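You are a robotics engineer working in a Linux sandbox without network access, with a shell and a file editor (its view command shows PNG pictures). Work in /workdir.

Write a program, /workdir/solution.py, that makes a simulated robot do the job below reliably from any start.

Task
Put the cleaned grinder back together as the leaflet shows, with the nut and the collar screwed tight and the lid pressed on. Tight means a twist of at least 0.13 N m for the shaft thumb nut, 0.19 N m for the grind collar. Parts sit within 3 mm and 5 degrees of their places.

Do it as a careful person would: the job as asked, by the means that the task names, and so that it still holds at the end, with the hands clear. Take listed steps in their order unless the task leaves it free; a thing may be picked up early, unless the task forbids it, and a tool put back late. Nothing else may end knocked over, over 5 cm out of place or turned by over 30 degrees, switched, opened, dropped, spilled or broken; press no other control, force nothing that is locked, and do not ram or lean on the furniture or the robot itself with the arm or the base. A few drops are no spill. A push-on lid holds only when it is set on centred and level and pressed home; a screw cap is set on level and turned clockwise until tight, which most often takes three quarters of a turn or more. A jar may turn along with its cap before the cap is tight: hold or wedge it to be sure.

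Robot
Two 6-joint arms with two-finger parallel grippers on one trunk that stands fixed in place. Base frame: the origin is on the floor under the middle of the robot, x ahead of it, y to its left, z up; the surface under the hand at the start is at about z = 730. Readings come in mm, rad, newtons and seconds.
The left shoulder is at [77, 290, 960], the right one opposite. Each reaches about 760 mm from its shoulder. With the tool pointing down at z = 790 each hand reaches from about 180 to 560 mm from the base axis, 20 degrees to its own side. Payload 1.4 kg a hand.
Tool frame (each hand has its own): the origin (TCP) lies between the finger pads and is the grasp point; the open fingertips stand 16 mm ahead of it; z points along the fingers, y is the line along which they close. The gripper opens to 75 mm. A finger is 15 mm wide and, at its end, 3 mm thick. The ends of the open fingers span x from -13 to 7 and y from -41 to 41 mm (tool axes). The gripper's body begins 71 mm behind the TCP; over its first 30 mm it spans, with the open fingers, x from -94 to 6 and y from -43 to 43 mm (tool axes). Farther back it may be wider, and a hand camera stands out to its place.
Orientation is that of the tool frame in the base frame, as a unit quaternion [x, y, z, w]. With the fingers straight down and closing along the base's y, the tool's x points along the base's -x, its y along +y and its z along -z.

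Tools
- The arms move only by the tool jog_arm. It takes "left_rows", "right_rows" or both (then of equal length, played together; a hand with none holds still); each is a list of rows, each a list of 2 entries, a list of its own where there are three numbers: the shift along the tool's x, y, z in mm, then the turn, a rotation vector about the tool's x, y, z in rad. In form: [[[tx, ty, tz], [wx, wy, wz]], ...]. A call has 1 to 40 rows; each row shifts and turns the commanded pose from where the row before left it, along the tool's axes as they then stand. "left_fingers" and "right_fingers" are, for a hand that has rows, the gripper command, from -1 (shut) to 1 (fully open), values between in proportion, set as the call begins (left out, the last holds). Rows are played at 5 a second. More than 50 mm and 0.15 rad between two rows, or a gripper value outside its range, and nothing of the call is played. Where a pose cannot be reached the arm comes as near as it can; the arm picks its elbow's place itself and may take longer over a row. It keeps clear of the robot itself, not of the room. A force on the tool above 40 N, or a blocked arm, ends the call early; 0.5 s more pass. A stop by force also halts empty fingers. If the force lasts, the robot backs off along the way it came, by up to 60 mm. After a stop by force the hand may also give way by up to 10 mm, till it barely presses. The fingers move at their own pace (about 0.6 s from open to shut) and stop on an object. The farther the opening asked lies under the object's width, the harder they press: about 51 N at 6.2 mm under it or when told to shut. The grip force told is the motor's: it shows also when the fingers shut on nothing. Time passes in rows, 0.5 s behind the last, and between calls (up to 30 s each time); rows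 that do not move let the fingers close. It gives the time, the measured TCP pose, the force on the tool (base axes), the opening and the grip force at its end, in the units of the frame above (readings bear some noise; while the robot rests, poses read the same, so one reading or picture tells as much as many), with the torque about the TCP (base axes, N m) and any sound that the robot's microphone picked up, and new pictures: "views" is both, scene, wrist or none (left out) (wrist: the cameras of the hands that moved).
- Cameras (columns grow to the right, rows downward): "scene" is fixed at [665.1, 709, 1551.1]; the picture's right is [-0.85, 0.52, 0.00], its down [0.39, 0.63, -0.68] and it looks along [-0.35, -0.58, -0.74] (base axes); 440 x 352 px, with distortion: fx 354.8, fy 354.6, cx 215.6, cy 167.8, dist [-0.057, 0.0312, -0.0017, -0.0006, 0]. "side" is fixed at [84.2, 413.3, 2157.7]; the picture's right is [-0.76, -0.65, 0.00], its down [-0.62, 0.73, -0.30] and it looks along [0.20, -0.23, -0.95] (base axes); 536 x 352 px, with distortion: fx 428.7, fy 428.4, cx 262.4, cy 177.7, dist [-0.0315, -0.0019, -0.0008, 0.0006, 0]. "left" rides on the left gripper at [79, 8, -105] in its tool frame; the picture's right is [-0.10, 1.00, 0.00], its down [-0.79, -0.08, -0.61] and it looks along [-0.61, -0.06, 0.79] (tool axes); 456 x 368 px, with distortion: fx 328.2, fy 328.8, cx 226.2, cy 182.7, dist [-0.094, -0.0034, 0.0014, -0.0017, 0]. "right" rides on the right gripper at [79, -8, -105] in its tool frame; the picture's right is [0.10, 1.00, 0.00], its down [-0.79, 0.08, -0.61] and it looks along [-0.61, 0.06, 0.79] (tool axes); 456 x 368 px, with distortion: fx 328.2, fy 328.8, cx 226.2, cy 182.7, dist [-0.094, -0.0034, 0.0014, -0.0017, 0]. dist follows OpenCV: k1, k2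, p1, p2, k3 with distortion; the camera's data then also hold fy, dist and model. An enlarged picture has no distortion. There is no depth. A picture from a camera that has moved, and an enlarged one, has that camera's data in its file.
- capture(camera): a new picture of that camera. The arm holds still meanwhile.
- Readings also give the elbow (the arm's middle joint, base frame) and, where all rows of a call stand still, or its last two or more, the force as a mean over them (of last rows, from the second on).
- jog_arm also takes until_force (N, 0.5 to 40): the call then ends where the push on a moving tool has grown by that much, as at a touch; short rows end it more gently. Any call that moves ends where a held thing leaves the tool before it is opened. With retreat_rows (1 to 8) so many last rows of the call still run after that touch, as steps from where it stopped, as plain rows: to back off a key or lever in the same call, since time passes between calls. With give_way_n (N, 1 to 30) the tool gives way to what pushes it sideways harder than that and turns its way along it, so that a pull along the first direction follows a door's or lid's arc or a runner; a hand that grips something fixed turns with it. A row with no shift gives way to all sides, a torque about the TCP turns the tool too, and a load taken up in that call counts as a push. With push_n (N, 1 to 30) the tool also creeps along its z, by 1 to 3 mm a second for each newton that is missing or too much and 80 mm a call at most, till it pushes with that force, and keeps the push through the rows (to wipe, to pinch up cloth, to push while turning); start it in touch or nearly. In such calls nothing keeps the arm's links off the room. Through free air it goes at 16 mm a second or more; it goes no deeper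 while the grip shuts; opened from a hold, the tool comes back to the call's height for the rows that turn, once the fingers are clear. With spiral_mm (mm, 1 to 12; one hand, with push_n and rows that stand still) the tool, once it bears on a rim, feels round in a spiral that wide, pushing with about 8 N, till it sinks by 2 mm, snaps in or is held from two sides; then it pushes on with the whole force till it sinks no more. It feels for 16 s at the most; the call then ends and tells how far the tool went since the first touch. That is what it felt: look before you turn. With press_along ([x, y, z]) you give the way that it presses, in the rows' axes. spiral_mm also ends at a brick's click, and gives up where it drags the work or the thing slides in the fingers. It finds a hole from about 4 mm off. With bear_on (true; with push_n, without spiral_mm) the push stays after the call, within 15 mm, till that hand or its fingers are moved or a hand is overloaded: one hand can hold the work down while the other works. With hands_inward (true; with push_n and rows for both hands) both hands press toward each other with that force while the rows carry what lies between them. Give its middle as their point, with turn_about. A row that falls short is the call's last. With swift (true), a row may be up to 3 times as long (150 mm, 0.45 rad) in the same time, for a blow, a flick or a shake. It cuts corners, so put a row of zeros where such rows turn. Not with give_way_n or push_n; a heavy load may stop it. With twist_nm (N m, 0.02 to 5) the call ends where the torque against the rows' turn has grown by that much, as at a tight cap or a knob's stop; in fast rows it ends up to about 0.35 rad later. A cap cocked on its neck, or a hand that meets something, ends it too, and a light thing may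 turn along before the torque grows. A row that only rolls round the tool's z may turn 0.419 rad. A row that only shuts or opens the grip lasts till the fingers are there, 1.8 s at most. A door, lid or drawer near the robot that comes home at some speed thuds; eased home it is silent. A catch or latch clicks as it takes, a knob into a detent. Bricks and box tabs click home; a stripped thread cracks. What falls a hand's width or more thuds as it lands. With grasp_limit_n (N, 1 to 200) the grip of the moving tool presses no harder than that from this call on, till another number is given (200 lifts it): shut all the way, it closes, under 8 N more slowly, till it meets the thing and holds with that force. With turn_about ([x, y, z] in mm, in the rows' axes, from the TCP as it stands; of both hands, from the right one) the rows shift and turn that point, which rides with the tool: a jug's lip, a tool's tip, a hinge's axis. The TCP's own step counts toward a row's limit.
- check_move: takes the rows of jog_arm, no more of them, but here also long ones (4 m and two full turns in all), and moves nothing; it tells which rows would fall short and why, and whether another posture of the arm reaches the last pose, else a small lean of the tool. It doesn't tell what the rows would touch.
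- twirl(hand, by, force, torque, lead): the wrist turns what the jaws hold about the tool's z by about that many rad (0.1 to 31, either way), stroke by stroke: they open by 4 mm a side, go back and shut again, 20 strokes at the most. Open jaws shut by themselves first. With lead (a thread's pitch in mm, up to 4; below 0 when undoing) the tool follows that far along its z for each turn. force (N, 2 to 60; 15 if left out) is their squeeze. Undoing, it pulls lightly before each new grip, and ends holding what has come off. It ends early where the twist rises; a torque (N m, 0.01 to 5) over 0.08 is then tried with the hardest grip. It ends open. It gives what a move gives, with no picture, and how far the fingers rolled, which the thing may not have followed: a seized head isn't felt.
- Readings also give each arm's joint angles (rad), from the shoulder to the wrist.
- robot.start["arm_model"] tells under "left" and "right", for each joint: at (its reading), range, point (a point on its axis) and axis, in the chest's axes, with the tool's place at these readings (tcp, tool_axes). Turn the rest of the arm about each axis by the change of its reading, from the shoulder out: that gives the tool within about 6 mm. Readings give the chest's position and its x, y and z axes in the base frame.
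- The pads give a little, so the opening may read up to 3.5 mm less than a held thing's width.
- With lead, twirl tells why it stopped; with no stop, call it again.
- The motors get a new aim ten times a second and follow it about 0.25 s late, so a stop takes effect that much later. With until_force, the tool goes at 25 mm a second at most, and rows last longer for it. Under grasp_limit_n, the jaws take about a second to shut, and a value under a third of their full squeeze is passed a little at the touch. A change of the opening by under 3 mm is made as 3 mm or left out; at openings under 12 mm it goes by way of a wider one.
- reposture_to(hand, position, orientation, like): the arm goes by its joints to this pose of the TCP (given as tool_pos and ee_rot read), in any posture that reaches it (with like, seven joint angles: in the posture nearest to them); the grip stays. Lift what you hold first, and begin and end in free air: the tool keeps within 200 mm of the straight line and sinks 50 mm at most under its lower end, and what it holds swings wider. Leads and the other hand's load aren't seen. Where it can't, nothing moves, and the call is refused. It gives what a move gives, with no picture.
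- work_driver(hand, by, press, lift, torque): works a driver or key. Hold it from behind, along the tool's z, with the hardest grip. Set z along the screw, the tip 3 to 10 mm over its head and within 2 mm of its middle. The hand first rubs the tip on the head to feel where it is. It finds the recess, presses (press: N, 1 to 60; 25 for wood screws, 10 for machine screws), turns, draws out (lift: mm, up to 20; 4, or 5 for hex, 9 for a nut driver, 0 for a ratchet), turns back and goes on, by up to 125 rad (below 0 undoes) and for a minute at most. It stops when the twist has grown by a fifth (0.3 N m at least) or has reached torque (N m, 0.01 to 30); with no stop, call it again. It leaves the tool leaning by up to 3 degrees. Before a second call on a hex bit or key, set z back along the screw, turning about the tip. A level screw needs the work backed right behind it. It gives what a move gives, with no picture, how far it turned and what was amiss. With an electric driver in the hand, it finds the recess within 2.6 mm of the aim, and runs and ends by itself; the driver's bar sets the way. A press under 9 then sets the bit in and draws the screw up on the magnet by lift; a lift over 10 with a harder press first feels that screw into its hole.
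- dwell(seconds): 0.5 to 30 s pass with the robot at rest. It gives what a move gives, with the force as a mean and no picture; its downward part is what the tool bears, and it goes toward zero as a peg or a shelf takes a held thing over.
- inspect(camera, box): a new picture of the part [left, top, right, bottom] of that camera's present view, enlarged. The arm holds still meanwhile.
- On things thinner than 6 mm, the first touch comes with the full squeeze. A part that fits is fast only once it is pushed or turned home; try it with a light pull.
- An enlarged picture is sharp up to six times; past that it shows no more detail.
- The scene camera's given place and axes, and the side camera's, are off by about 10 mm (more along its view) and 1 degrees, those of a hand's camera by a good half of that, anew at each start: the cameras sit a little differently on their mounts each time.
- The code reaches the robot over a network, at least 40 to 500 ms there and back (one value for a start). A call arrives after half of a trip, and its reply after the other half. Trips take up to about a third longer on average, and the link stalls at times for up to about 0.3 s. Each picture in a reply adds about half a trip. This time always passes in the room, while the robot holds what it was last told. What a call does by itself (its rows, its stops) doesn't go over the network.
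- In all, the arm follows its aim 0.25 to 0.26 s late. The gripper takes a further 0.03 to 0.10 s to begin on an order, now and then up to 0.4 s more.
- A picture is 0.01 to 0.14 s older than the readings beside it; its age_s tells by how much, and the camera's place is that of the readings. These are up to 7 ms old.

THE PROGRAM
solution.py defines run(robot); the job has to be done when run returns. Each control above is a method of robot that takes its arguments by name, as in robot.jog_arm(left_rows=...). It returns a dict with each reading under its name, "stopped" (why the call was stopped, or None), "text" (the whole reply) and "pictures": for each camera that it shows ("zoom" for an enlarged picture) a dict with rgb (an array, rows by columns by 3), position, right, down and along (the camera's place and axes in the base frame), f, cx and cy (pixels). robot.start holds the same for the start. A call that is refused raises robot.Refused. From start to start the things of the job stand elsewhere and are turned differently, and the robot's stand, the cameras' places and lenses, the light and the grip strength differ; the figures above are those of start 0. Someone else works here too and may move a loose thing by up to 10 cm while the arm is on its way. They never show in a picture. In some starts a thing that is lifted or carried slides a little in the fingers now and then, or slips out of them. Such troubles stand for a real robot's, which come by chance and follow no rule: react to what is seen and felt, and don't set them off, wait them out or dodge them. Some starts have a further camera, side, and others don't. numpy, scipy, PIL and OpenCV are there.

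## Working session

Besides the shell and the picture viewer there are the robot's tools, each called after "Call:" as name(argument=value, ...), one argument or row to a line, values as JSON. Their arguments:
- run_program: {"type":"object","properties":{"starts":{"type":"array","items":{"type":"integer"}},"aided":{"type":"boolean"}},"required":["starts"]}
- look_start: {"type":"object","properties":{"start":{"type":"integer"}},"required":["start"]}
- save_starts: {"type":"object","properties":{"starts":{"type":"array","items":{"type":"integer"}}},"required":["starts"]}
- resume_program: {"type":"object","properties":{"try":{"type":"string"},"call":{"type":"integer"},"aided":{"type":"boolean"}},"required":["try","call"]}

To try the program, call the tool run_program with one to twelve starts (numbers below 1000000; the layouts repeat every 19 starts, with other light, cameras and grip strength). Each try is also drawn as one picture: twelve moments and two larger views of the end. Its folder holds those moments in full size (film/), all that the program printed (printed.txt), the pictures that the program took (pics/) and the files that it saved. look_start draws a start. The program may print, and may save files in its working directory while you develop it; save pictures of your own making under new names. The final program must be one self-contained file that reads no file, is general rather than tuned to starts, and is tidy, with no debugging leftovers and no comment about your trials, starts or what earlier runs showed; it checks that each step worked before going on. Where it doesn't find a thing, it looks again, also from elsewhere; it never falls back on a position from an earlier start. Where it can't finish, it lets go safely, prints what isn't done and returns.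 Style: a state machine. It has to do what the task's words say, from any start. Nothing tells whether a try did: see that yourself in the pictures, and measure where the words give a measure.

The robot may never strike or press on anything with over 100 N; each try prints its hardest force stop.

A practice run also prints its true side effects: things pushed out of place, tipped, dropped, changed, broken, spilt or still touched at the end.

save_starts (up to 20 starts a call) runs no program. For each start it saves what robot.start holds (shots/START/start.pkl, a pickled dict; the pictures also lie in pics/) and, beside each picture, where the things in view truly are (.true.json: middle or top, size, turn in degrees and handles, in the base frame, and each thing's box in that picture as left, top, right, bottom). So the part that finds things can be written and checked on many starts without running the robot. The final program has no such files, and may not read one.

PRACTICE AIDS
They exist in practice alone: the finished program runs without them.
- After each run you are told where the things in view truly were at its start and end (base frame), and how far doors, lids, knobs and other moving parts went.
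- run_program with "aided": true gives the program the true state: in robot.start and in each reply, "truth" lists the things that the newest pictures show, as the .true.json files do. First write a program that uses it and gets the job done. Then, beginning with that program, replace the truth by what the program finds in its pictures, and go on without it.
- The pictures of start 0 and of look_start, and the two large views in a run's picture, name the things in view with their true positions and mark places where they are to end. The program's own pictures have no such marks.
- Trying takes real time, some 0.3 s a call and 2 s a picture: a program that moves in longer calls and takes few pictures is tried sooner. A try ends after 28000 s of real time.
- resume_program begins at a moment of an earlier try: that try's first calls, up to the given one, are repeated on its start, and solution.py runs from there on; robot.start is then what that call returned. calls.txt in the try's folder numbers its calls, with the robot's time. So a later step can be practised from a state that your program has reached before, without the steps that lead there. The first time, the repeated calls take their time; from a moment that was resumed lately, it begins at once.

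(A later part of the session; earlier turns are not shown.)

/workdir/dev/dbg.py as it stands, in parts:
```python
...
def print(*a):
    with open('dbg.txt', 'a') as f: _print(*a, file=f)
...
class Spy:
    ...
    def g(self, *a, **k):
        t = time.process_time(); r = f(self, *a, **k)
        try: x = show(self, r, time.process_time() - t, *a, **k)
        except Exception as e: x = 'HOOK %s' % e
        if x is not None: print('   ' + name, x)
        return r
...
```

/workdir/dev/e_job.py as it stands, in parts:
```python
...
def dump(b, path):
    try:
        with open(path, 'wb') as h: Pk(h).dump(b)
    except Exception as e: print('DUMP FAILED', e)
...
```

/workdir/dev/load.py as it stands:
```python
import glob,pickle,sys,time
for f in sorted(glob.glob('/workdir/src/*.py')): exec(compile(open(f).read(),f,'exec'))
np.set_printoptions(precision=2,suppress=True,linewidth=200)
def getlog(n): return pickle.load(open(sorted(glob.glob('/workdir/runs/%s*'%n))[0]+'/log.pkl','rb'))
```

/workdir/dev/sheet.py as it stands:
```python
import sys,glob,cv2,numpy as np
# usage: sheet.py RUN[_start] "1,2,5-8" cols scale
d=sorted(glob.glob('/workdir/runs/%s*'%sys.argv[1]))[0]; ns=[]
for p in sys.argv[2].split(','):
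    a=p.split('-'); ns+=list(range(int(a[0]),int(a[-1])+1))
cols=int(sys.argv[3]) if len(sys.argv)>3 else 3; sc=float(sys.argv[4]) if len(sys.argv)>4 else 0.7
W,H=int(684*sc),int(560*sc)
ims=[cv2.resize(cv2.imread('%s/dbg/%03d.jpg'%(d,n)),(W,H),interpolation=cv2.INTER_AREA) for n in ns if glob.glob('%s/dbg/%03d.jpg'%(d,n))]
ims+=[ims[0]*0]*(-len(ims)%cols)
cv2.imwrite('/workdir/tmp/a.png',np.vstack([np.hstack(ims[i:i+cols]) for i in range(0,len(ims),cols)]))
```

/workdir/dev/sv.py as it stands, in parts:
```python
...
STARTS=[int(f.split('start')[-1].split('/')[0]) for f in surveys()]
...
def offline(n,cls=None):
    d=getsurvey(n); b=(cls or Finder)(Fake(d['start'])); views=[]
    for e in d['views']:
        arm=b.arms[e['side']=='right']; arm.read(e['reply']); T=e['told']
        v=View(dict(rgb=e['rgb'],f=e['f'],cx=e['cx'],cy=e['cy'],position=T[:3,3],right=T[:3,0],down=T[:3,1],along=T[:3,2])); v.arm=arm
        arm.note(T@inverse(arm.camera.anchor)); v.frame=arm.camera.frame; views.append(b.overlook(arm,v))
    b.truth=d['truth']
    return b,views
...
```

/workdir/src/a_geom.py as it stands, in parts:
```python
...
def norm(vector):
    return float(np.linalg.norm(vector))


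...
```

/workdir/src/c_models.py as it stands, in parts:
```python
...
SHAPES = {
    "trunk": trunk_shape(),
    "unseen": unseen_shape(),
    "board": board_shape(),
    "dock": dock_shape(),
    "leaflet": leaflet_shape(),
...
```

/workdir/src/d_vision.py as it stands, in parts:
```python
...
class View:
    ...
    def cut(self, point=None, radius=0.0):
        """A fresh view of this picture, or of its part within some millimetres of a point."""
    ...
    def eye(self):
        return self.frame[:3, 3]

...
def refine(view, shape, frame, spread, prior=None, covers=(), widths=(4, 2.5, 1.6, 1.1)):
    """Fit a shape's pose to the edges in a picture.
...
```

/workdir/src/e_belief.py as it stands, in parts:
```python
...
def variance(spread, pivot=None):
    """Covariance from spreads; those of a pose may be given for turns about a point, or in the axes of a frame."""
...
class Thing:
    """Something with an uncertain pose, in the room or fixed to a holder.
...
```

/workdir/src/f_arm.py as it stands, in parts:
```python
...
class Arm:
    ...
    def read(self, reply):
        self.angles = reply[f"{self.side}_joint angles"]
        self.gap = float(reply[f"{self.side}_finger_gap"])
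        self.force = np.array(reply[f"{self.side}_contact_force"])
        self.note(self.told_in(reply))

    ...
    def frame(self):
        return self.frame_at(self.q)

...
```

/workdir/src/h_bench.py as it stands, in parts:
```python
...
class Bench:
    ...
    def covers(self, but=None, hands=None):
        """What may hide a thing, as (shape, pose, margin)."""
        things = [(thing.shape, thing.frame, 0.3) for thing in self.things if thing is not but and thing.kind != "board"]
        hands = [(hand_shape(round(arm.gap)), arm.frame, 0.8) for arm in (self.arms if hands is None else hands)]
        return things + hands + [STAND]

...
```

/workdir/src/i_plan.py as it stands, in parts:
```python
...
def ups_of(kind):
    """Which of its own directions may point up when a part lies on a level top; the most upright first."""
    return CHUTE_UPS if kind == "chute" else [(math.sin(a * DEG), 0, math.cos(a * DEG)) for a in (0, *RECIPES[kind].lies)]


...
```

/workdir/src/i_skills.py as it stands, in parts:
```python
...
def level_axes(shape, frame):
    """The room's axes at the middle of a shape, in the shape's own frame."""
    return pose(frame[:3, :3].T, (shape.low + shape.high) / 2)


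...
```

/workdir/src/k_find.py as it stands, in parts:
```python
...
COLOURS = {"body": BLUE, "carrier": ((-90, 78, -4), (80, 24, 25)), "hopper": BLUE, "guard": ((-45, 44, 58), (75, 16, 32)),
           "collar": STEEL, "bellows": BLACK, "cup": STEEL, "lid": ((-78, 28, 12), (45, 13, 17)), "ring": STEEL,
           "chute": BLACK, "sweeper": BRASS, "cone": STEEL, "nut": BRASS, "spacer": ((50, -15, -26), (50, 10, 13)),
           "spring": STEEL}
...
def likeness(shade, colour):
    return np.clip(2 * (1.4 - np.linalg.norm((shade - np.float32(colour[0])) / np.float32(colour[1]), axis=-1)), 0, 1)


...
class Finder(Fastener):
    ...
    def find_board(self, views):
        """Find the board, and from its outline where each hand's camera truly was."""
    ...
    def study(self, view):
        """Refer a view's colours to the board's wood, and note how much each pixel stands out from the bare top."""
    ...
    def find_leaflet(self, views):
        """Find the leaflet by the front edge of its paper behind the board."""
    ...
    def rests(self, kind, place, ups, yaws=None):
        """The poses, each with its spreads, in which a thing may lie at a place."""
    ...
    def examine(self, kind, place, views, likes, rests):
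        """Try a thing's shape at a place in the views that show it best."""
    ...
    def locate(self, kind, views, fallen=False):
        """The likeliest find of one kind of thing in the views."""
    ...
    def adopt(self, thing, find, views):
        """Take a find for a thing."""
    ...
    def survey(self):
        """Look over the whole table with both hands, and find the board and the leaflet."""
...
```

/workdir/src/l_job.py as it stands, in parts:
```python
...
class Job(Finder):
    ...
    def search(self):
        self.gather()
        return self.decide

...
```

```bash
cd /workdir && cat src/k_find.py
```

```text
# ---------------------------------------------------------------- finding things

CELL = 5.0
CELLS = np.mgrid[120:900:CELL, -750:750:CELL, :1][..., 0].transpose(1, 2, 0)

# Colours are lightness, red over green and green over blue, each against the board's wood: a middle and a leeway.
SHADES = np.array([(1 / 3, 1 / 3, 1 / 3), (1, -1, 0), (0, 1, -1)], np.float32)
GREY = np.array([-12, -19, -28], np.float32)
STEEL, BRASS = ((-20, -11, -19), (130, 12, 19)), ((-30, 9, 64), (90, 15, 28))
PAPER, BLUE, BLACK = ((50, -14, -20), (35, 9, 12)), ((-85, -39, -59), (70, 13, 15)), ((-170, -13, -25), (70, 12, 14))
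COLOURS = {"body": BLUE, "carrier": ((-90, 78, -4), (80, 24, 25)), "hopper": BLUE, "guard": ((-45, 44, 58), (75, 16, 32)),
           "collar": STEEL, "bellows": BLACK, "cup": STEEL, "lid": ((-78, 28, 12), (45, 13, 17)), "ring": STEEL,
           "chute": BLACK, "sweeper": BRASS, "cone": STEEL, "nut": BRASS, "spacer": ((50, -15, -26), (50, 10, 13)),
           "spring": STEEL}

# Where the left hand looks from at first, the right one in mirror: x, y, z, yaw, and pitch in degrees.
LOOKOUTS = [(370, 420, 965, 1.0, 0), (310, 290, 980, 0, -5), (380, 330, 965, -1.2, 0),
            (350, 160, 965, 1.0, 0), (290, 110, 980, -0.2, -5), (330, 130, 965, -1.3, 0)]


def votes_from(views, maps, z):
    """For each cell of the table's plan, the mean of what the views' maps tell about it at a height."""
    points = CELLS + np.multiply.outer(z, UP)
    total, count = np.zeros((2, *CELLS.shape[:2]))
    for view, values in zip(views, maps):
        shown = view.look_up(view.open, points) * np.minimum(view.scale(points) / 1.5, 1) ** 2
        total, count = total + shown * view.look_up(values, points), count + shown
    return total / (count + 0.2), count


def footprint(votes, outline, yaw=0.0, seam=4):
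    """For each cell, the mean of the votes under an outline that is put there, less that of a seam round it."""
    half = math.ceil(np.linalg.norm(outline, axis=1).max() / CELL) + seam + 1
    corners = np.array(outline) @ rotation((0, 0, yaw))[:2, :2].T / CELL + half
    inner = cv2.fillPoly(np.zeros((2 * half + 1,) * 2, np.float32), [np.round(corners[:, ::-1]).astype(np.int32)], 1)
    outer = cv2.dilate(inner, np.ones((2 * seam + 1,) * 2)) - inner
    return cv2.filter2D(votes, -1, inner / inner.sum() - 0.5 * outer / outer.sum(), borderType=cv2.BORDER_CONSTANT)


def best_place(votes, outline, yaws, z):
    """The pose, at a height, in which an outline gathers the most votes; and how many."""
    rates = [footprint(votes, outline, yaw) for yaw in yaws]
    k = int(np.argmax([values.max() for values in rates]))
    return shift(*CELLS.reshape(-1, 3)[rates[k].argmax()] + z * UP) @ spin(z=yaws[k]), rates[k].max()


def likeness(shade, colour):
    return np.clip(2 * (1.4 - np.linalg.norm((shade - np.float32(colour[0])) / np.float32(colour[1]), axis=-1)), 0, 1)


@dataclass
class Find:
    """What came of trying a shape at a place."""

    merit: float
    place: np.ndarray
    shown: float = 0.0
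    frame: np.ndarray = None
    spread: tuple = None
    views: list = None


class Finder(Fastener):
    """Finding the board, the leaflet, the body and the parts in pictures of the table.

    `tried` keeps the finds of the present search, `absent` the kinds, places and tilts that came to nothing.
    """

    def __init__(self, robot):
        super().__init__(robot)
        self.parts, self.missing, self.views, self.tried, self.absent = [], [], [], {}, []
        self.part = self.body = self.board = self.hope = None

    def overlook(self, arm, view):
        """Note in a view which pixels are not hidden by the robot itself."""
        view.arm, view.play = arm, arm.play
        view.hands = [(hand_shape(round(arm.gap)), arm.frame, 2.0), STAND]
        ground = view.ground(view.pixels(8), TABLE)
        shown = ~hidden_by(view.hands, ground.reshape(-1, 3), view.eye).reshape(ground.shape[:2]) & (view.scale(ground) > 0.7)
        view.open = cv2.resize(cv2.erode(shown.astype(np.float32), np.ones((2, 2))), tuple(view.size // 2))
        view.shade = 100 * np.log(cv2.resize(view.rgb, tuple(view.size // 2), interpolation=cv2.INTER_AREA)
                                  + np.float32(8)) @ SHADES.T
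        return view

    @contextlib.contextmanager
    def back_at(self, view):
        """For a while, think of the arm that took a picture as standing where it stood then."""
        arm, told = view.arm, view.arm.told
        arm.note(view.told @ inverse(arm.camera.anchor))
        arm.play = view.play
        view.frame = arm.camera.frame
        yield
        arm.note(told)

    def off_board(self, points):
        """How far points lie outside the board's outline; below zero over it."""
        return (np.abs(apply(inverse(self.board.frame), points)[..., :2]) - self.board.shape.high[:2]).max(axis=-1)

    def support(self, points):
        return np.where(self.off_board(points) < 0, BOARD, TABLE)

    def on_table(self, points):
        """Whether points lie on the board or on the table round it."""
        return (self.off_board(points) < 220) & (apply(inverse(self.board.frame), points)[..., 0] > -215)

    def vacant(self):
        """Which cells of the table's plan lie neither under a known thing nor under the robot's stand."""
        cells = (self.on_table(CELLS) & (SHAPES["trunk"].distance(CELLS.reshape(-1, 3) + BOARD * UP, 9) > 3).reshape(CELLS.shape[:2]))
        cells = cells.astype(np.uint8)
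        for thing in self.things:
            if thing.kind not in ("board", "dock") and thing.holder not in self.arms:
                corners = (apply(thing.frame, thing.shape.points) - CELLS[0, 0])[:, 1::-1] / CELL
                cv2.fillPoly(cells, [cv2.convexHull(np.round(corners).astype(np.int32))], 0)
        return cells

    def find_board(self, views):
        """Find the board, and from its outline where each hand's camera truly was."""
        warmths = [np.log(view.rgb[..., 0] + np.float32(30)) - np.log(view.rgb[..., 2] + np.float32(30)) for view in views]
        wood = [warmth > np.percentile(warmth, 25) + 0.3 for warmth in (cv2.GaussianBlur(w, (0, 0), 0.7) for w in warmths)]
        frame, share = best_place(votes_from(views, wood, BOARD)[0], BOARD_OUTLINE, np.arange(-90, 90, 2) * DEG, BOARD)
        if share < 0.3:
            raise Setback("the board is not to be seen")
        self.board = self.add("board", frame, (12, 12, 0.1, 0.001, 0.001, 0.03))
        shown = [len(view.edges(self.board.shape, self.board.frame, view.hands)[0]) for view in views]
        order, prior, rounds = np.argsort(shown)[::-1], (self.belief.mean, self.belief.cov), []
        wood = [ndimage.label(ndimage.binary_opening(mask, iterations=3))[0].astype(np.int16) for mask in wood]
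        while len(rounds) < 2 or len(rounds) < 5 and max(rounds)[0] < 0.72:
            self.belief.mean, self.belief.cov = map(np.copy, prior)
            fits = [self.register(views[i], wood[i]) for i in order]
            rounds.append((sum(fit.score * fit.count for fit in fits if fit) / sum(shown), len(rounds),
                           self.belief.mean, self.belief.cov))
            order = np.r_[order[2:8], order[:2], order[8:]]
        self.belief.mean, self.belief.cov = max(rounds)[2:]
        self.things.append(Thing(self.belief, "dock", shift(*DOCK), (1, 1, 0.1, 0.001, 0.001, 0.01), self.board))

    def register(self, view, patches):
        """Fit the board's outline in a view, led by the numbered patches of wood colour that lie on it."""
        with self.back_at(view):
            inner = view.project(apply(self.board.frame, np.mgrid[-120:121:20, -380:381:20, :1].reshape(3, -1).T))
            inner = inner[view.holds(inner)].astype(int)
            mask = ndimage.binary_fill_holes(np.isin(patches, np.setdiff1d(patches[inner[:, 1], inner[:, 0]], 0)))
            sketch = view.cut()
            sketch.tone = cv2.GaussianBlur(np.dstack([mask] * 3) * np.float32(100), (0, 0), 1)
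            return self.fit(view.cut(), view.arm.camera, self.board, covers=view.hands, sketch=sketch)

    def study(self, view):
        """Refer a view's colours to the board's wood, and note how much each pixel stands out from the bare top."""
        with self.back_at(view):
            ground = view.ground(view.pixels(2), BOARD)
        beside = self.off_board(ground)
        near = (view.open > 0.9) & self.on_table(ground)
        view.odd = np.zeros_like(view.open)
        if near.sum() < 2000:
            view.open = view.odd
            return
        view.shade = view.shade - np.median((view.shade - (beside > 0)[..., None] * GREY)[near], axis=0)
        apart = []
        for plain, side in ((0 * GREY, -beside), (GREY, beside)):
            bare = (near & (side > 0) & (likeness(view.shade, (plain, (35, 8, 10))) > 0.5)).astype(np.float32)
            weights = cv2.blur(bare, (41, 41))[..., None]
            usual = (cv2.blur(view.shade * bare[..., None], (41, 41)) + 0.02 * plain) / (weights + 0.02)
            apart.append(np.linalg.norm((view.shade - usual) / np.float32((26, 7, 9)), axis=-1) + 99 * (side < -6))
        view.odd = np.clip(np.minimum(*apart) - 1, 0, 1).astype(np.float32)
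        for thing in self.things:
            self.blot(view, thing)

    def blot(self, view, thing):
        """What a known thing covers tells nothing about other things."""
        points = apply(thing.frame, thing.shape.points)
        points = points[(points - view.eye) @ view.frame[:3, 2] > 30]
        if thing is not self.board and len(points) > 2:
            outline = cv2.convexHull(np.round(view.project(points) / 2).astype(np.int32))
            cv2.fillPoly(view.open, [outline], 0)
            cv2.polylines(view.open, [outline], True, 0, 12 if thing.kind == "leaflet" else 3)

    def find_leaflet(self, views):
        """Find the leaflet by the front edge of its paper behind the board."""
        votes = votes_from(views, [likeness(view.shade, PAPER) for view in views], TABLE + 8)[0]
        paper = np.maximum.accumulate(votes * (apply(inverse(self.board.frame), CELLS)[..., 0] > self.board.shape.high[0] - 30))
        front = np.maximum(paper - np.roll(paper, 4, axis=0), 0)
        frame, share = best_place(front, rounded(10, 10, 210, 1), np.arange(-40, 41, 2) * DEG, TABLE)
        if share > 0.15:
            leaflet = self.add("leaflet", frame, (8, 8, 0.1, 0.001, 0.001, 0.03))
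            for view in views:
                self.blot(view, leaflet)
        return share

    def holders(self, kind):
        """The poses in which the board's holders bear a part."""
        held = {"spacer": [shift(*POST)], "chute": [shift(*DOCK) @ spin(z=yaw) @ shift(36, 0, 2) for yaw in (0, math.pi)]}
        return [self.board.frame @ local for local in held.get(kind, ())]

    def rests(self, kind, place, ups, yaws=None):
        """The poses, each with its spreads, in which a thing may lie at a place."""
        shape, beside = SHAPES[kind], self.off_board(place)
        radius, middle = norm((shape.high - shape.low)[:2]) / 2.8, (shape.low + shape.high) / 2 * (kind != "body")
        outward = [self.off_board(place + step) - beside for step in np.eye(3)]
        slants = [(0, level) for level, fits in ((BOARD, beside < 15), (TABLE, beside > radius - 15)) if fits]
        if -0.7 * radius - 8 < beside < radius + 8 or kind == "body" and beside > -130:
            slants += [(min(share * (BOARD - TABLE) / radius, 0.6), TABLE) for share in (0.5, 0.8)]
        rests = []
        for up, (tilt, level) in itertools.product(ups, slants):
            period = TURN if norm(up[:2]) > 0.1 and not shape.period else shape.period
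            rough = tilt or kind == "chute" or norm(up[:2]) > 0.1 and not RECIPES[kind].plain
            loose = 0.08 if rough else 0.03 if len(slants) > 1 else 0.005
            for yaw in np.arange(0, period + 0.01, 0.22) if yaws is None else yaws:
                frame = (shift(*place) @ spin(*tilt * np.cross(UP, outward)) @ spin(z=yaw) @ pose(swing(up, UP))
                         @ shift(*-middle))
                rests.append((lowered(shape, frame, level), (4, 4, 0.3 + 20 * loose, loose, loose, 0.15)))
        return rests + [(frame, (2, 2, 1, 0.02, 0.02, 0.05)) for frame in self.holders(kind)
                        if norm(frame[:2, 3] - place[:2]) < 35]

    def unsteadiness(self, kind, frame):
        """By how many millimetres a thing in this pose would hover, sink in or topple."""
        shape = SHAPES[kind]
        if kind == "body" or any(norm(frame[:3, 3] - held[:3, 3]) < 5 for held in self.holders(kind)):
            return 0.0
        points = apply(frame, sole(shape))
        beside = self.off_board(points)
        least, most = (points[:, 2] - np.where(beside < leeway, BOARD, TABLE) for leeway in (3, -3))
        borne = points[least < max(least.min(), 0) + 2.5, :2].astype(np.float32)
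        inside = cv2.pointPolygonTest(cv2.convexHull(borne), apply(frame, shape.points.mean(axis=0))[:2].tolist(), True)
        return max(least.min(), -most.min(), -inside, 1.5) - 1.5

    def credit(self, kind, place, upright):
        """How far a find is to be believed: less if the thing has fallen over, or was sought there, or like that, in vain."""
        misses = [abs(upright - was) < 0.5 for other, spot, was in self.absent if kind == other and norm(place - spot) < 20]
        return 0.9 ** len(misses) * 0.94 ** sum(misses) * (0.92 if upright < 0.7 and kind != "chute" else 1)

    def best_views(self, kind, place, views):
        """The views that show a place best, by their numbers, and the worth of each."""
        size = norm(SHAPES[kind].high - SHAPES[kind].low) / 2
        around = place + 0.5 * size * np.vstack([np.eye(3), -np.eye(3), np.zeros(3)])
        worths = np.array([view.look_up(view.open, around).mean() ** 3 * view.scale(place) for view in views])
        return [i for i in np.argsort(worths)[:-4:-1] if worths[i] > 0.25 * worths.max()], worths

    def examine(self, kind, place, views, likes, rests):
        """Try a thing's shape at a place in the views that show it best."""
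        shape = SHAPES[kind]
        size, (chosen, worths) = norm(shape.high - shape.low) / 2, self.best_views(kind, place, views)
        cuts = {i: views[i].cut(place, 1.3 * size + 20) for i in chosen}
        covers = {i: views[i].hands + self.covers(hands=())[:-1] for i in chosen}
        tints = {i: cv2.dilate(likes[i] * views[i].open, np.ones((5, 5))) for i in chosen}

        def judge(i, start, frame, spread):
            stiffness = np.linalg.inv(variance(spread, level_axes(shape, frame)))
            fit = refine(cuts[i], shape, start, stiffness, frame, covers[i])
            tint = views[i].look_up(tints[i], apply(fit.frame, fit.points)).sum() / max(fit.count, 1)
            whole = len(cuts[i].edges(shape, fit.frame, (), -1000)[0])
            merit = (fit.score - 1 / math.sqrt(fit.count + 4)) * (0.3 + 0.7 * tint) * min(1, fit.count / (0.55 * whole + 1))
            merit *= 1 - min(0.04 * self.unsteadiness(kind, fit.frame), 0.3)
            return merit * self.credit(kind, place, fit.frame[2, 2]), fit.frame, spread

        best, firsts = Find(0.0, place, views=[views[i] for i in chosen]), []
        if not chosen:
            return best
        for frame in search(cuts[chosen[0]], shape, [rest[0] for rest in rests], 7 + 0.25 * size, covers[chosen[0]],
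                            5 + len(rests) // 25, True):
            rest = min(rests, key=lambda rest: abs(rest[0][2, 3] - frame[2, 3]) + norm(rest[0][:3, :3] - frame[:3, :3]))
            firsts.append(judge(chosen[0], frame, frame, rest[1]))
        for merit, frame, spread in sorted(firsts, key=lambda first: -first[0])[:3 + len(rests) // 60]:
            merits = [judge(i, (search(cuts[i], shape, [frame], 4, covers[i], 1) or [frame])[0], frame, spread)[0]
                      for i in chosen[1:]]
            merit = np.average([merit] + merits, weights=worths[chosen])
            if merit > best.merit:
                best = Find(merit, place, worths[chosen].sum(), frame, spread, best.views)
        return best

    def locate_body(self, views):
        """The likeliest find of the body, which is sought by its base."""
        likes = [view.odd * likeness(view.shade, BLUE) for view in views]
        votes = votes_from(views, likes, BOARD + 20)[0] * votes_from(views, [view.odd for view in views], BOARD + 20)[0]
        base = best_place(np.sqrt(votes), np.subtract(BASE_OUTLINE, (BASE_MIDDLE, 0)), np.arange(0, math.pi, 0.05), BOARD)[0]
        finds = []
        for frame in (base @ spin(z=turn) @ shift(-BASE_MIDDLE, 0, 50) for turn in (0, math.pi)):
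            rests = self.rests("body", frame[:3, 3], [UP], heading(frame[:3, 0]) + np.arange(-2, 3) * 0.1)
            finds.append(self.examine("body", frame[:3, 3], views, [view.odd for view in views], rests))
        return max(finds, key=lambda find: find.merit)

    def locate(self, kind, views, fallen=False):
        """The likeliest find of one kind of thing in the views."""
        if kind == "body":
            return self.locate_body(views)
        shape, best = SHAPES[kind], Find(0.0, None)
        radius, height = {"cup": (26, 52), "chute": (14, 15), "guard": (21, 10)}.get(
            kind, (min((shape.high - shape.low)[:2]) / 2, shape.high[2] / 2))
        ups = [UP, *CHUTE_UPS] if kind == "chute" else ups_of(kind) if fallen else [UP]
        likes = [view.odd * likeness(view.shade, COLOURS[kind]) for view in views]
        cells = CELLS + np.multiply.outer(self.support(CELLS) + height, UP)
        rates = footprint(votes_from(views, likes, cells[..., 2])[0], rounded(0, *[radius - 2] * 3), 0, 2) * self.vacant()
        least, tried, fresh = max(0.06, 0.25 * rates.max()), self.tried.setdefault((kind, fallen), []), 0
        while fresh < 5 and rates.max() > least and not (best.merit > 0.48 and radius > 12):
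            place = cells.reshape(-1, 3)[rates.argmax()]
            rates[np.linalg.norm(cells - place, axis=-1) < radius + 8] = 0
            chosen = [views[i] for i in self.best_views(kind, place, views)[0]]
            find = next((find for find in tried if norm(find.place - place) < 8 and set(find.views) == set(chosen)), None)
            if not find:
                find, fresh = self.examine(kind, place, views, likes, self.rests(kind, place, ups)), fresh + 1
                tried.append(find)
            best = max(find, best, key=lambda find: find.merit)
        return best

    def adopt(self, thing, find, views):
        """Take a find for a thing."""
        thing.put(find.frame, find.spread, None, level_axes(thing.shape, find.frame))
        self.things.append(thing)
        for view in find.views:
            with self.back_at(view):
                self.fit(view.cut(thing.middle, norm(thing.shape.high - thing.shape.low)), view.arm.camera, thing,
                         covers=view.hands + self.covers(thing, ())[:-1])
        for view in views:
            self.blot(view, thing)

    def view_from(self, arm, frame):
        self.travel(arm, frame, 0)
        return self.overlook(arm, self.panorama(arm))

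    def peer(self, place, views):
        """One more view of a place, from a side that these views do not have; None if no hand gets there."""
        around = place + 22 * np.vstack([np.eye(3)[:2], -np.eye(3)[:2], UP])
        sides = [view.eye - place for view in views if view.look_up(view.open, around).mean() > 0.5]

        def merit(eye):
            fresh = min((angle_between(eye - place, side) for side in sides), default=1)
            return self.showing(around, eye) * min(1, 0.3 + 1.5 * fresh)

        for arm in sorted((arm for arm in self.arms if not arm.load), key=lambda arm: norm(place - arm.chain.base)):
            frame = self.viewpoint(arm, place, (290, 350, 230), merit)
            if frame is not None:
                try:
                    view = self.view_from(arm, frame)
                except Setback:
                    continue
                self.fit(view.cut(), arm.camera, self.board)
                self.study(view)
                return view
        return None

    def gather(self):
        """Find the missing things.  Doubtful finds get a closer look, and then the places that were seen least.

        `hope` tells for each cell of the table's plan how likely they are there.
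        """
        missing, views, hope = self.missing, self.views, self.hope
        cells, closely = CELLS + (BOARD + 8) * UP, []
        for _ in range(14):
            doubtful = []
            for thing in list(missing):
                find = self.locate(thing.kind, views, bool(self.part) or len(views) > 19)
                looks = sum(norm(find.place - place) < 40 for place in closely) if find.merit else 0
                if (find.merit > 0.47 - 0.06 * min(looks, 2) and find.shown > 2.2 - looks
                        and (find.frame[2, 2] > 0.7 or max(len(find.views), looks) > 1)):
                    missing.remove(thing)
                    self.adopt(thing, find, views)
                elif find.merit > 0.25 and looks < 2:
                    doubtful.append(find)
            self.unknown = max((thing.shape.high[2] + 10 for thing in missing), default=0)
            if not missing:
                self.views, self.tried = [], {}
                return
            unseen = hope * self.vacant() * np.exp(-2 * votes_from(views, [view.odd for view in views], BOARD + 8)[1])
            place = cells.reshape(-1, 3)[cv2.GaussianBlur(unseen, (0, 0), 2.5 if len(closely) % 4 == 2 else 7).argmax()]
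            if doubtful and (len(closely) % 2 or max(find.merit for find in doubtful) > 0.33):
                place = max(doubtful, key=lambda find: find.merit).place
            hope = hope * np.clip(np.linalg.norm(cells - place, axis=-1) / 120, 0.15, 1)
            closely.append(place)
            views += filter(None, [self.peer(place, views)])
        self.views, self.tried, self.hope = views[-10:], {}, np.sqrt(self.hope)
        raise Setback("not found: " + ", ".join(thing.kind for thing in missing))

    def survey(self):
        """Look over the whole table with both hands, and find the board and the leaflet."""
        views, self.unknown = [], SHAPES["body"].high[2]
        for arm in self.arms:
            self.park(self.other(arm))
            side = np.sign(arm.chain.base[1])
            for x, y, z, yaw, pitch in LOOKOUTS:
                with contextlib.suppress(Setback):
                    views.append(self.view_from(arm, hand_down((x, side * y, z), side * yaw, pitch * DEG)))
        self.find_board(views)
        for view in views:
            self.study(view)
        self.find_leaflet(views)
        self.parts = [Thing(self.belief, kind, np.eye(4), [1] * 6) for kind in [*COLOURS, "spring", "spring"]]
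        self.body = self.parts.pop(0)
        self.missing, self.views = [self.body, *self.parts], views
        self.hope = self.round_board()

    def round_board(self):
        """For each cell of the table's plan, how likely a thing lies there for all that is known."""
        return np.clip((130 - self.off_board(CELLS)) / 80, 0.05, 1)

    def lose(self, thing):
        """A thing has been moved or has fallen; it is to be sought round the place where it was."""
        self.hope = np.exp(-0.5 * (np.linalg.norm(CELLS[..., :2] - thing.middle[:2], axis=-1) / 90) ** 2) + 0.1 * self.round_board()
        if thing in self.things:
            self.things.remove(thing)
            self.missing.append(thing)
            self.absent.append((thing.kind, thing.middle, thing.frame[2, 2]))
```

```bash
cd /workdir && python dev/sheet.py 051_start25 "28-30" 3 0.8 && ls runs/051_start25/pan | head -30
```

```text
01.jpg
02.jpg
03.jpg
04.jpg
05.jpg
06.jpg
07.jpg
08.jpg
09.jpg
10.jpg
100.jpg
101.jpg
102.jpg
103.jpg
104.jpg
105.jpg
106.jpg
107.jpg
108.jpg
109.jpg
11.jpg
110.jpg
111.jpg
112.jpg
113.jpg
114.jpg
115.jpg
116.jpg
117.jpg
118.jpg
```

View /workdir/tmp/a.png

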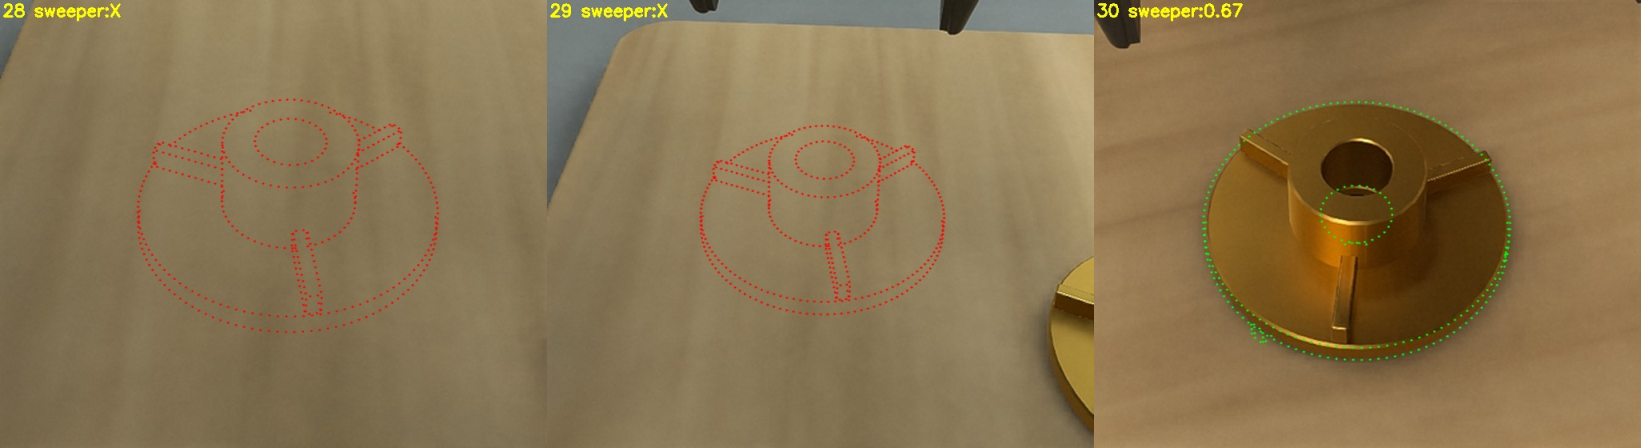

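```bash
cd /workdir && ls runs/*/search.pkl | tr '\n' ' '; cat dev/o_find.py | head -40; cat src/d_vision.py
```

```text
exec(open('/workdir/dev/sv.py').read())
import os; CR=[]
def terr(b,th):
    ts=[t for t in b.truth if t['name']==NAMES[th.kind]]
    if not ts: return None
    m=apply(th.frame,(38.7,0,87)) if th.kind=='body' else th.middle
    t=min(ts,key=lambda t:norm(m-t['centre'])); return m-t['centre'],angle_between(th.frame[:3,2],UP)/DEG,t['tilt']
for n in (map(int,sys.argv[1].split(',')) if len(sys.argv)>1 else STARTS):
    t=time.time(); b,views=offline(n); b.find_board(views)
    for v in views: b.study(v)
    s='%d leaf %.2f '%(n,b.find_leaflet(views)); t1=time.time(); errs=[]; L=inverse(b.board.frame)@b.things[-1].frame; s+='%s %.2f'%(apply(L,(0,0,0))[:2].round(),heading(L[:3,0]))
    for kind in list(COLOURS)+['spring']*2:
        f=b.locate(kind,views); s+=' | %s %s'%(kind[:4],'%.0f'%(100*f.merit))
        if f.merit>.3:
            th=Thing(b.belief,kind,np.eye(4),[1]*6); b.adopt(th,f,views); e=terr(b,th)
            if e:
                errs.append(e[0])
                if norm(e[0]-np.median(errs,0))>7 or abs(e[1]-e[2])>5: s+=' !!%s t%.0f/%d'%(e[0].round(),e[1],e[2])
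        else: s+=' MISSING'
    print(s,'%.0f %.0f'%(t1-t,time.time()-t1),flush=True)
    for th in b.things:
        if th.kind==os.environ.get('K'):
            for v in sorted(views,key=lambda v:-v.scale(th.middle)*v.holds(v.project(th.middle),30)*(1-hidden_by(v.hands,th.middle[None],v.eye)[0]))[:2]:
                b.rewind(v); c=v.cut(th.middle,38); s=230/c.size.max(); im=cv2.resize((255*(c.rgb[...,::-1]/255)**.6).astype(np.uint8),None,fx=s,fy=s,interpolation=cv2.INTER_CUBIC)
                for u in c.project(apply(th.frame,c.edges(th.shape,th.frame,v.hands)[0]))[::2]: cv2.circle(im,tuple((((u+.5)*s-.5)*16).astype(int)),10,(0,255,0),-1,cv2.LINE_AA,4)
                o=np.zeros((230,230,3),np.uint8); o[:im.shape[0],:im.shape[1]]=im[::-1,::-1]; cv2.putText(o,str(n),(3,15),0,.5,(0,255,255)); CR.append(o)
if CR: grid(CR,7,'tmp/c%s.png'%sys.argv[1].split(',')[0])
for v in views: b.rewind(v)
grid([draw(v,[(t.shape,t.frame,(0,255,0)) for t in b.things],.5) for v in views],4)
grid([(np.dstack([v.odd,v.odd*v.open,v.odd*v.open+.3*(1-v.open)])*250).astype(np.uint8)[::-1,::-1] for v in views],4,'tmp/b.png')


# ---------------------------------------------------------------- pictures and model fitting

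def sample(image, uv):
    """Bilinear samples of an image at points whose last axis is (column, row)."""
    flat = np.ascontiguousarray(uv, np.float32).reshape(-1, 2)
    padded = np.vstack([flat, np.zeros((-len(flat) % 256 + 256, 2), np.float32)]).reshape(-1, 256, 2)
    values = cv2.remap(image, padded, None, cv2.INTER_LINEAR, borderMode=cv2.BORDER_REPLICATE)
    return values.reshape(-1, *image.shape[2:])[:len(flat)].reshape(*uv.shape[:-1], *image.shape[2:])


def camera_frame(picture):
    axes = np.array([picture["right"], picture["down"], picture["along"]]).T
    return pose(Rotation.from_matrix(axes).as_matrix(), picture["position"])


def hidden_by(covers, points, eye):
    """Which points are hidden from a place by things given as (shape, pose, margin)."""
    hidden = np.zeros(len(points), bool)
    if not len(points):
        return hidden
    start = points.mean(axis=0)
    ray, width = eye - start, np.linalg.norm(points - start, axis=1).max()
    for shape, frame, margin in covers:
        middle = apply(frame, (shape.low + shape.high) / 2) - start
        if norm(middle - ray * min(max(middle @ ray / (ray @ ray), 0), 1)) < width + norm(shape.high - shape.low) / 2:
            back = inverse(frame)
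            hidden[~hidden] = shape.hides(apply(back, points[~hidden]), apply(back, eye), margin)
    return hidden


class View:
    """An undistorted picture with its camera's pose: x to the right, y down, z along the view."""

    BINS = 8

    def __init__(self, picture, frame=None):
        self.rgb, self.f = picture["rgb"], picture["f"]
        self.middle = np.array([picture["cx"], picture["cy"]])
        if picture.get("dist") is not None:
            lens, plain = (np.array([(self.f, 0, self.middle[0]), (0, fy, self.middle[1]), (0, 0, 1)])
                           for fy in (picture.get("fy", self.f), self.f))
            self.rgb = cv2.undistort(self.rgb, lens, np.array(picture["dist"], float), None, plain)
        self.told = camera_frame(picture)
        self.frame = self.told if frame is None else frame
        self.size = np.array(self.rgb.shape[1::-1])
        self.responses = {}

    def tone(self):
        return cv2.GaussianBlur(np.log(self.rgb.astype(np.float32) + 30) * 100, (0, 0), 0.7)

    def cut(self, point=None, radius=0.0):
        """A fresh view of this picture, or of its part within some millimetres of a point."""
        low, high = np.zeros(2, int), self.size
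        if point is not None:
            uv, reach = self.project(point), radius * self.scale(point) + 12
            low, high = np.clip(uv - reach, 0, self.size - 16).astype(int), np.clip(uv + reach, 16, self.size).astype(int)
        part = copy.copy(self)
        vars(part).pop("tone", None)
        part.rgb, part.responses = self.rgb[low[1]:high[1], low[0]:high[0]], {}
        part.middle, part.size = self.middle - low, high - low
        return part

    def look_up(self, values, points):
        """What a map of the picture, at any size, holds for points; nothing outside the picture."""
        uv = self.project(points)
        return self.holds(uv) * sample(values.astype(np.float32), (uv + 0.5) * values.shape[1] / self.size[0] - 0.5)

    def pixels(self, step):
        """The middles of the picture's blocks of so many pixels."""
        return np.stack(np.meshgrid(*((np.arange(size // step) + 0.5) * step - 0.5 for size in self.size)), -1)

    @property
    def eye(self):
        return self.frame[:3, 3]

    def project(self, points):
        local = apply(inverse(self.frame), points)
        return self.middle + self.f * local[..., :2] / np.maximum(local[..., 2:], 1e-3)

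    def ray(self, uv):
        flat = (np.asarray(uv, float) - self.middle) / self.f
        return unit(np.concatenate([flat, np.ones_like(flat[..., :1])], -1) @ self.frame[:3, :3].T)

    def ground(self, uv, z):
        ray = self.ray(uv)
        return self.eye + ray * ((z - self.eye[2]) / np.minimum(ray[..., 2:], -0.01))

    def holds(self, uv, border=2):
        return ((uv >= border) & (uv <= self.size - 1 - border)).all(axis=-1)

    def scale(self, points):
        """Pixels to the millimetre at points."""
        return self.f / np.maximum((points - self.eye) @ self.frame[:3, 2], 1.0)

    def normals(self, points, tangents):
        uv = self.project(points)
        along = self.project(points + 0.05 * tangents) - uv
        return uv, unit(along)[:, ::-1] * (1, -1), np.linalg.norm(along, axis=1) / 0.05

    def edges(self, shape, frame, covers=(), border=2, most=1500):
        """The shape's edges that show, in its own frame."""
        eye = apply(inverse(frame), self.eye)
        points, tangents = shape.edges_from(eye)
        placed = apply(frame, points)
        uv, _, stretch = self.normals(placed, tangents @ frame[:3, :3].T)
        keep = self.holds(uv, border) & (stretch > 0.3 * self.scale(placed))
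        keep &= np.cumsum(keep) % (1 + keep.sum() // most) == 0
        keep[keep] = ~shape.hides(points[keep], eye)
        keep[keep] = ~hidden_by(covers, placed[keep], self.eye)
        return points[keep], tangents[keep]

    def response(self, shrink):
        """For each direction, how much edge there is at or next to each pixel of the shrunk picture."""
        if shrink not in self.responses:
            tone = cv2.GaussianBlur(self.tone, (0, 0), 0.3 + 0.25 * shrink)
            dx, dy = (cv2.Sobel(tone, cv2.CV_32F, *order, scale=1 / 8) for order in ((1, 0), (0, 1)))
            xx, yy, xy = (dx * dx).mean(axis=2), (dy * dy).mean(axis=2), (dx * dy).mean(axis=2)
            strength = np.sqrt(xx + yy)
            angle = 0.5 * np.arctan2(2 * xy, xx - yy)
            grid, across = self.pixels(1), np.stack([np.cos(angle), np.sin(angle)], -1)
            crest = (strength >= sample(strength, grid + across)) & (strength >= sample(strength, grid - across))
            strength = crest * strength ** 2 / (strength ** 2 + 2.5 ** 2)
            maps = []
            for k in range(self.BINS):
                layer = strength * np.maximum(np.cos(2 * angle - 2 * math.pi * k / self.BINS), 0) ** 3
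                layer = cv2.dilate(layer.astype(np.float32), np.ones((shrink | 1, shrink | 1)))[::shrink, ::shrink]
                layer = np.maximum(layer, 0.7 * cv2.dilate(layer, np.ones((3, 3))))
                maps.append(layer - 0.6 * cv2.blur(layer, (13, 13)))
            self.responses[shrink] = np.array(maps)
        return self.responses[shrink]

    def slide(self, points, tangents, reach, shrink=2):
        """Score of edges for each shift in the picture of up to `reach` pixels, and the shifts."""
        maps = self.response(shrink)
        r = max(1, round(reach / shrink))
        uv, normal, _ = self.normals(points, tangents)
        bins = np.round(np.arctan2(normal[:, 1], normal[:, 0]) / math.pi * self.BINS).astype(int) % self.BINS
        total = np.zeros((2 * r + 1, 2 * r + 1), np.float32)
        for (u, v), k in zip(np.round(uv / shrink).astype(int).tolist(), bins.tolist()):
            left, top = max(u - r, 0), max(v - r, 0)
            patch = maps[k, top:max(v + r + 1, 0), left:max(u + r + 1, 0)]
            total[top - v + r:top - v + r + patch.shape[0], left - u + r:left - u + r + patch.shape[1]] += patch
        return total / max(len(uv), 12), np.arange(-r, r + 1) * shrink

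    def crests(self, uv, normal, reach):
        """Offsets along the normals at which the colour changes most, and how clear each is."""
        steps = np.arange(-reach - 1.5, reach + 2)
        tangent = normal[:, ::-1] * (1, -1)
        grid = (uv[:, None, None] + steps[:, None, None] * normal[:, None, None]
                + np.array([-1.5, 0, 1.5])[:, None] * tangent[:, None, None])
        profile = sample(self.tone, grid).mean(axis=2)
        slope = np.sqrt((np.diff(profile, axis=1) ** 2).mean(axis=2))
        before, here, after = slope[:, :-2], slope[:, 1:-1], slope[:, 2:]
        crest = (here > before) & (here >= after)
        offsets = steps[1:-2] + 0.5 + 0.5 * (before - after) / np.minimum(before - 2 * here + after, -1e-6) * crest
        return offsets, crest * here ** 2 / (here ** 2 + 3.0 ** 2)


def match(view, points, tangents, width):
    """For each edge point: its normal in the picture, the offset to the likeliest crest, and its weight."""
    uv, normal, _ = view.normals(points, tangents)
    offsets, clear = view.crests(uv, normal, math.ceil(2.5 * width))
    weights = clear * np.exp(-0.5 * (offsets / width) ** 2)
    best = weights.argmax(axis=1)
    rows = np.arange(len(uv))
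    return normal, offsets[rows, best], weights[rows, best] * view.holds(uv)


class Fit:
    """A shape's pose as fitted to a picture; `info` is what the picture alone tells about it."""

    def __init__(self, frame, score, points, info):
        self.frame, self.score, self.points, self.count, self.info = frame, score, points, len(points), info


def refine(view, shape, frame, spread, prior=None, covers=(), widths=(4, 2.5, 1.6, 1.1)):
    """Fit a shape's pose to the edges in a picture.

    The pose is drawn toward `prior`, with the given spreads of its six freedoms (or their information matrix).
    """
    prior = frame if prior is None else prior
    spread = np.asarray(spread, float)
    stiffness = np.diag(spread ** -2.0) if spread.ndim == 1 else spread
    info = np.zeros((6, 6))
    for stage, width in enumerate(widths):
        if stage in (0, len(widths) - 2):
            points, tangents = view.edges(shape, frame, covers)
            if len(points) < 8:
                return Fit(frame, 0.0, points, info)
        for _ in range(3):
            placed = apply(frame, points)
            normal, offset, weight = match(view, placed, tangents @ frame[:3, :3].T, width)
            local = apply(inverse(view.frame), placed)
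            pull = np.c_[normal, -(normal * local[:, :2]).sum(axis=1) / local[:, 2]] * (view.f / local[:, 2:])
            pull = pull @ view.frame[:3, :3].T @ frame[:3, :3]
            jacobian = np.c_[pull, np.cross(points, pull)]
            weight = weight * min(1, 60 / len(points)) / max(0.6 * width, 0.8) ** 2
            info = jacobian.T @ (jacobian * weight[:, None])
            off = inverse(prior) @ frame
            step = np.linalg.solve(info + stiffness,
                                   jacobian.T @ (weight * offset) - stiffness @ np.r_[off[:3, 3], rotvec(off)])
            frame = frame @ twist(step)
    score = match(view, apply(frame, points), tangents @ frame[:3, :3].T, widths[-1])[2].mean()
    return Fit(frame, float(score), points, info)


def search(view, shape, guesses, reach, covers=(), keep=3, level=False):
    """The likeliest poses among guesses that may each be off by `reach` mm across the view.

    With `level` they are moved in their own height, else at their distance from the camera.
    """
    found = []
    for frame in guesses:
        points, tangents = view.edges(shape, frame, covers, -reach * view.scale(frame[:3, 3]), 350)
        if len(points) < 8:
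            continue
        points, tangents = apply(frame, points), tangents @ frame[:3, :3].T
        middle = points.mean(axis=0)
        scale = view.scale(middle)
        total, shifts = view.slide(points, tangents, reach * scale, int(np.clip(round(0.7 * scale), 1, 3)))
        rows, columns = np.nonzero(total == cv2.dilate(total, np.ones((7, 7))))
        for i in np.argsort(-total[rows, columns])[:keep]:
            uv = view.project(middle) + (shifts[columns[i]], shifts[rows[i]])
            ray = view.ray(uv)
            if level:
                place = view.ground(uv, middle[2])
            else:
                place = view.eye + ray * view.f / scale / (ray @ view.frame[:3, 2])
            found.append((float(total[rows[i], columns[i]]), shift(*(place - middle)) @ frame))
    return [frame for _, frame in sorted(found, key=lambda item: -item[0])[:keep]]


def variants(shape, cov, centre):
    """Small turns about a point that cover the doubt about a shape's rotation."""
    step = np.clip(4 / norm((shape.high - shape.low)[:2]), 0.06, 0.14)
    span = min(2.2 * math.sqrt(cov[5, 5]), shape.period / 2)
    turns = [np.outer(np.arange(-(span // step), span // step + 1) * step, UP)]
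    values, axes = np.linalg.eigh(cov[3:5, 3:5])
    for value, axis in zip(values, axes.T):
        count = 2.2 * math.sqrt(max(value, 0)) // 0.18
        turns.append(np.outer(np.arange(-count, count + 1) * 0.18, np.r_[axis, 0]))
    return [shift(*centre) @ spin(*(a + b)) @ spin(*yaw) @ shift(*-centre) for yaw, a, b in itertools.product(*turns)]ls: cannot access 'runs/*/search.pkl': No such file or directory
```

```bash
cd /workdir && cat dev/sv.py | head -50; cat dev/o_spring.py | head -30; grep -n "def shape_of\|SHAPES = \|^def \|^class " src/c_models.py; sed -n '/def sweeper/,/^$/p' src/c_models.py
```

```text
exec(open('/workdir/dev/load.py').read())
def surveys(): return sorted(glob.glob('/workdir/runs/*/survey.pkl'))
def getsurvey(n):
    d=pickle.load(open([f for f in surveys() if f.endswith('start%d/survey.pkl'%n)][-1],'rb'))
    for v in d['views']: v['rgb']=cv2.imdecode(v['png'],1)
    return d
_s=open('/workdir/dev/dbg.py').read(); exec(_s[_s.index('NAMES ='):_s.index('DBG =')])
STARTS=[int(f.split('start')[-1].split('/')[0]) for f in surveys()]
class Fake:
    class Refused(Exception): pass
    def __init__(s,start): s.start=start
    def check_move(s,**k): return {}
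def offline(n,cls=None):
    d=getsurvey(n); b=(cls or Finder)(Fake(d['start'])); views=[]
    for e in d['views']:
        arm=b.arms[e['side']=='right']; arm.read(e['reply']); T=e['told']
        v=View(dict(rgb=e['rgb'],f=e['f'],cx=e['cx'],cy=e['cy'],position=T[:3,3],right=T[:3,0],down=T[:3,1],along=T[:3,2])); v.arm=arm
        arm.note(T@inverse(arm.camera.anchor)); v.frame=arm.camera.frame; views.append(b.overlook(arm,v))
    b.truth=d['truth']
    return b,views
def rewind(b,v):
    with b.back_at(v): pass
Finder.rewind=rewind
def draw(v,items,scale=1):
    im=np.ascontiguousarray(v.rgb[...,::-1]).copy()
    for shape,frame,col in items:
        p,_=v.edges(shape,frame,getattr(v,'hands',[]))
        for u in v.project(apply(frame,p)): cv2.circle(im,tuple((u*16).astype(int)),14,col,-1,cv2.LINE_AA,4)
    return cv2.resize(im[::-1,::-1],None,fx=scale,fy=scale,interpolation=cv2.INTER_AREA)
def grid(ims,cols,path='tmp/a.png'):
    ims=list(ims)+[ims[0]*0]*(-len(ims)%cols); cv2.imwrite('/workdir/'+path,np.vstack([np.hstack(ims[i:i+cols]) for i in range(0,len(ims),cols)]))
exec(open('/workdir/dev/off.py').read())
b=bench(7); arm=b.arms[0]; part=b.T['spring'][0]
room=b.room(arm,[part],alone=True); body=b.body.frame
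for pad in (12,13,14):
 for nose in (3,0,-1.5):
  for pitch in (20,35,50):
    local=hand_down((0,0,pad),0,pitch*DEG)@shift(*-PAD)@shift(x=-nose)
    out=[]
    for h in (3.6,5.4,7):
        fr=[body@shift(35*math.cos(SLOTS[0]),35*math.sin(SLOTS[0]),130+h)@spin(z=SLOTS[0]+k*TURN/24)@local for k in range(13)]
        sp=room.spaces(fr,hand_balls(14),4)
        out.append('h%.1f:%s'%(h,np.round(sp[[0,3,5,6,7,9,12]],1)))
    print(pad,nose,pitch,*out)
23:def hand_shape(gap):
40:def hand_balls(gap):
53:def turned(profile, sides=(), rims=None, period=0.0):
59:def rounded(x, half_x, half_y, radius):
72:def body_shape():
94:def chute_shape():
105:def sweeper_shape():
112:def cone_shape():
119:def carrier_shape():
127:def guard_shape():
133:def board_shape():
143:def dock_shape():
150:def leaflet_shape():
159:def unseen_shape():
166:def trunk_shape():
176:SHAPES = {
def sweeper_shape():
    shape = turned([(4.65, 0), (19.8, 0), (19.8, 2.45), (8.85, 2.45), (8.85, 12), (4.65, 12)], (3,), period=TURN / 3)
    for k in range(3):
        shape.box((8.85, 19.55), (-0.92, 0.92), (2.45, 5.2), spin(z=k * TURN / 3))
    return shape
```

```bash
cd /workdir && export OMP_NUM_THREADS=1 OPENBLAS_NUM_THREADS=1 && cat > tmp/ups.py <<'E'
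exec(open('/workdir/dev/sv.py').read())
print(STARTS)
def ev(b,kind,f):
    if f.frame is None: return (0,0,0)
    out=[]
    for v in f.views:
        c=v.cut(f.place,1.3*norm(SHAPES[kind].high-SHAPES[kind].low)/2+20); cov=v.hands+b.covers(hands=())[:-1]
        fr=(search(c,SHAPES[kind],[f.frame],4,cov,1) or [f.frame])[0]
        fit=refine(c,SHAPES[kind],fr,np.linalg.inv(variance(f.spread,level_axes(SHAPES[kind],f.frame))),f.frame,cov)
        out.append((fit.score,fit.count))
    return out
res=[]
for n in map(int,sys.argv[1].split(',')):
    b,views=offline(n); b.find_board(views)
    for v in views: b.study(v)
    b.find_leaflet(views)
    for kind in list(COLOURS):
        f=b.locate(kind,views)
        if f.merit<.3: continue
        if kind not in ('body','chute','spring'):
          for vs in (f.views[:1],f.views[:2]):
            likes=[v.odd*likeness(v.shade,COLOURS[kind]) for v in vs]
            fs=[b.examine(kind,f.place,vs,likes,b.rests(kind,f.place,[up])) for up in ups_of(kind)]
            joint=b.examine(kind,f.place,vs,likes,b.rests(kind,f.place,ups_of(kind)))
            r=(n,kind,len(vs),[(g.merit,ev(b,kind,g)) for g in fs],joint.merit,joint.frame[2,2] if joint.frame is not None else 0); res.append(r)
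        th=Thing(b.belief,kind,np.eye(4),[1]*6); b.adopt(th,f,views)
    pickle.dump(res,open('/workdir/tmp/ups_%s.pkl'%sys.argv[2],'wb')); print(n,flush=True)
E
python - <<'E'
import glob;print(sorted(int(f.split('start')[-1].split('/')[0]) for f in glob.glob('/workdir/runs/*/survey.pkl')))
E
(timeout 560 python tmp/ups.py 0,1,2,3,4,5 a > tmp/ups_a.txt 2>&1 &) ; timeout 560 python tmp/ups.py 6,7,8,9,10,11 b > tmp/ups_b.txt 2>&1; tail -3 tmp/ups_?.txt
```

```text
[0, 1, 2, 3, 4, 5, 6, 7, 8, 10, 11, 13, 14, 15, 17, 18, 20, 24, 26, 32]tail: option used in invalid context -- 3
```

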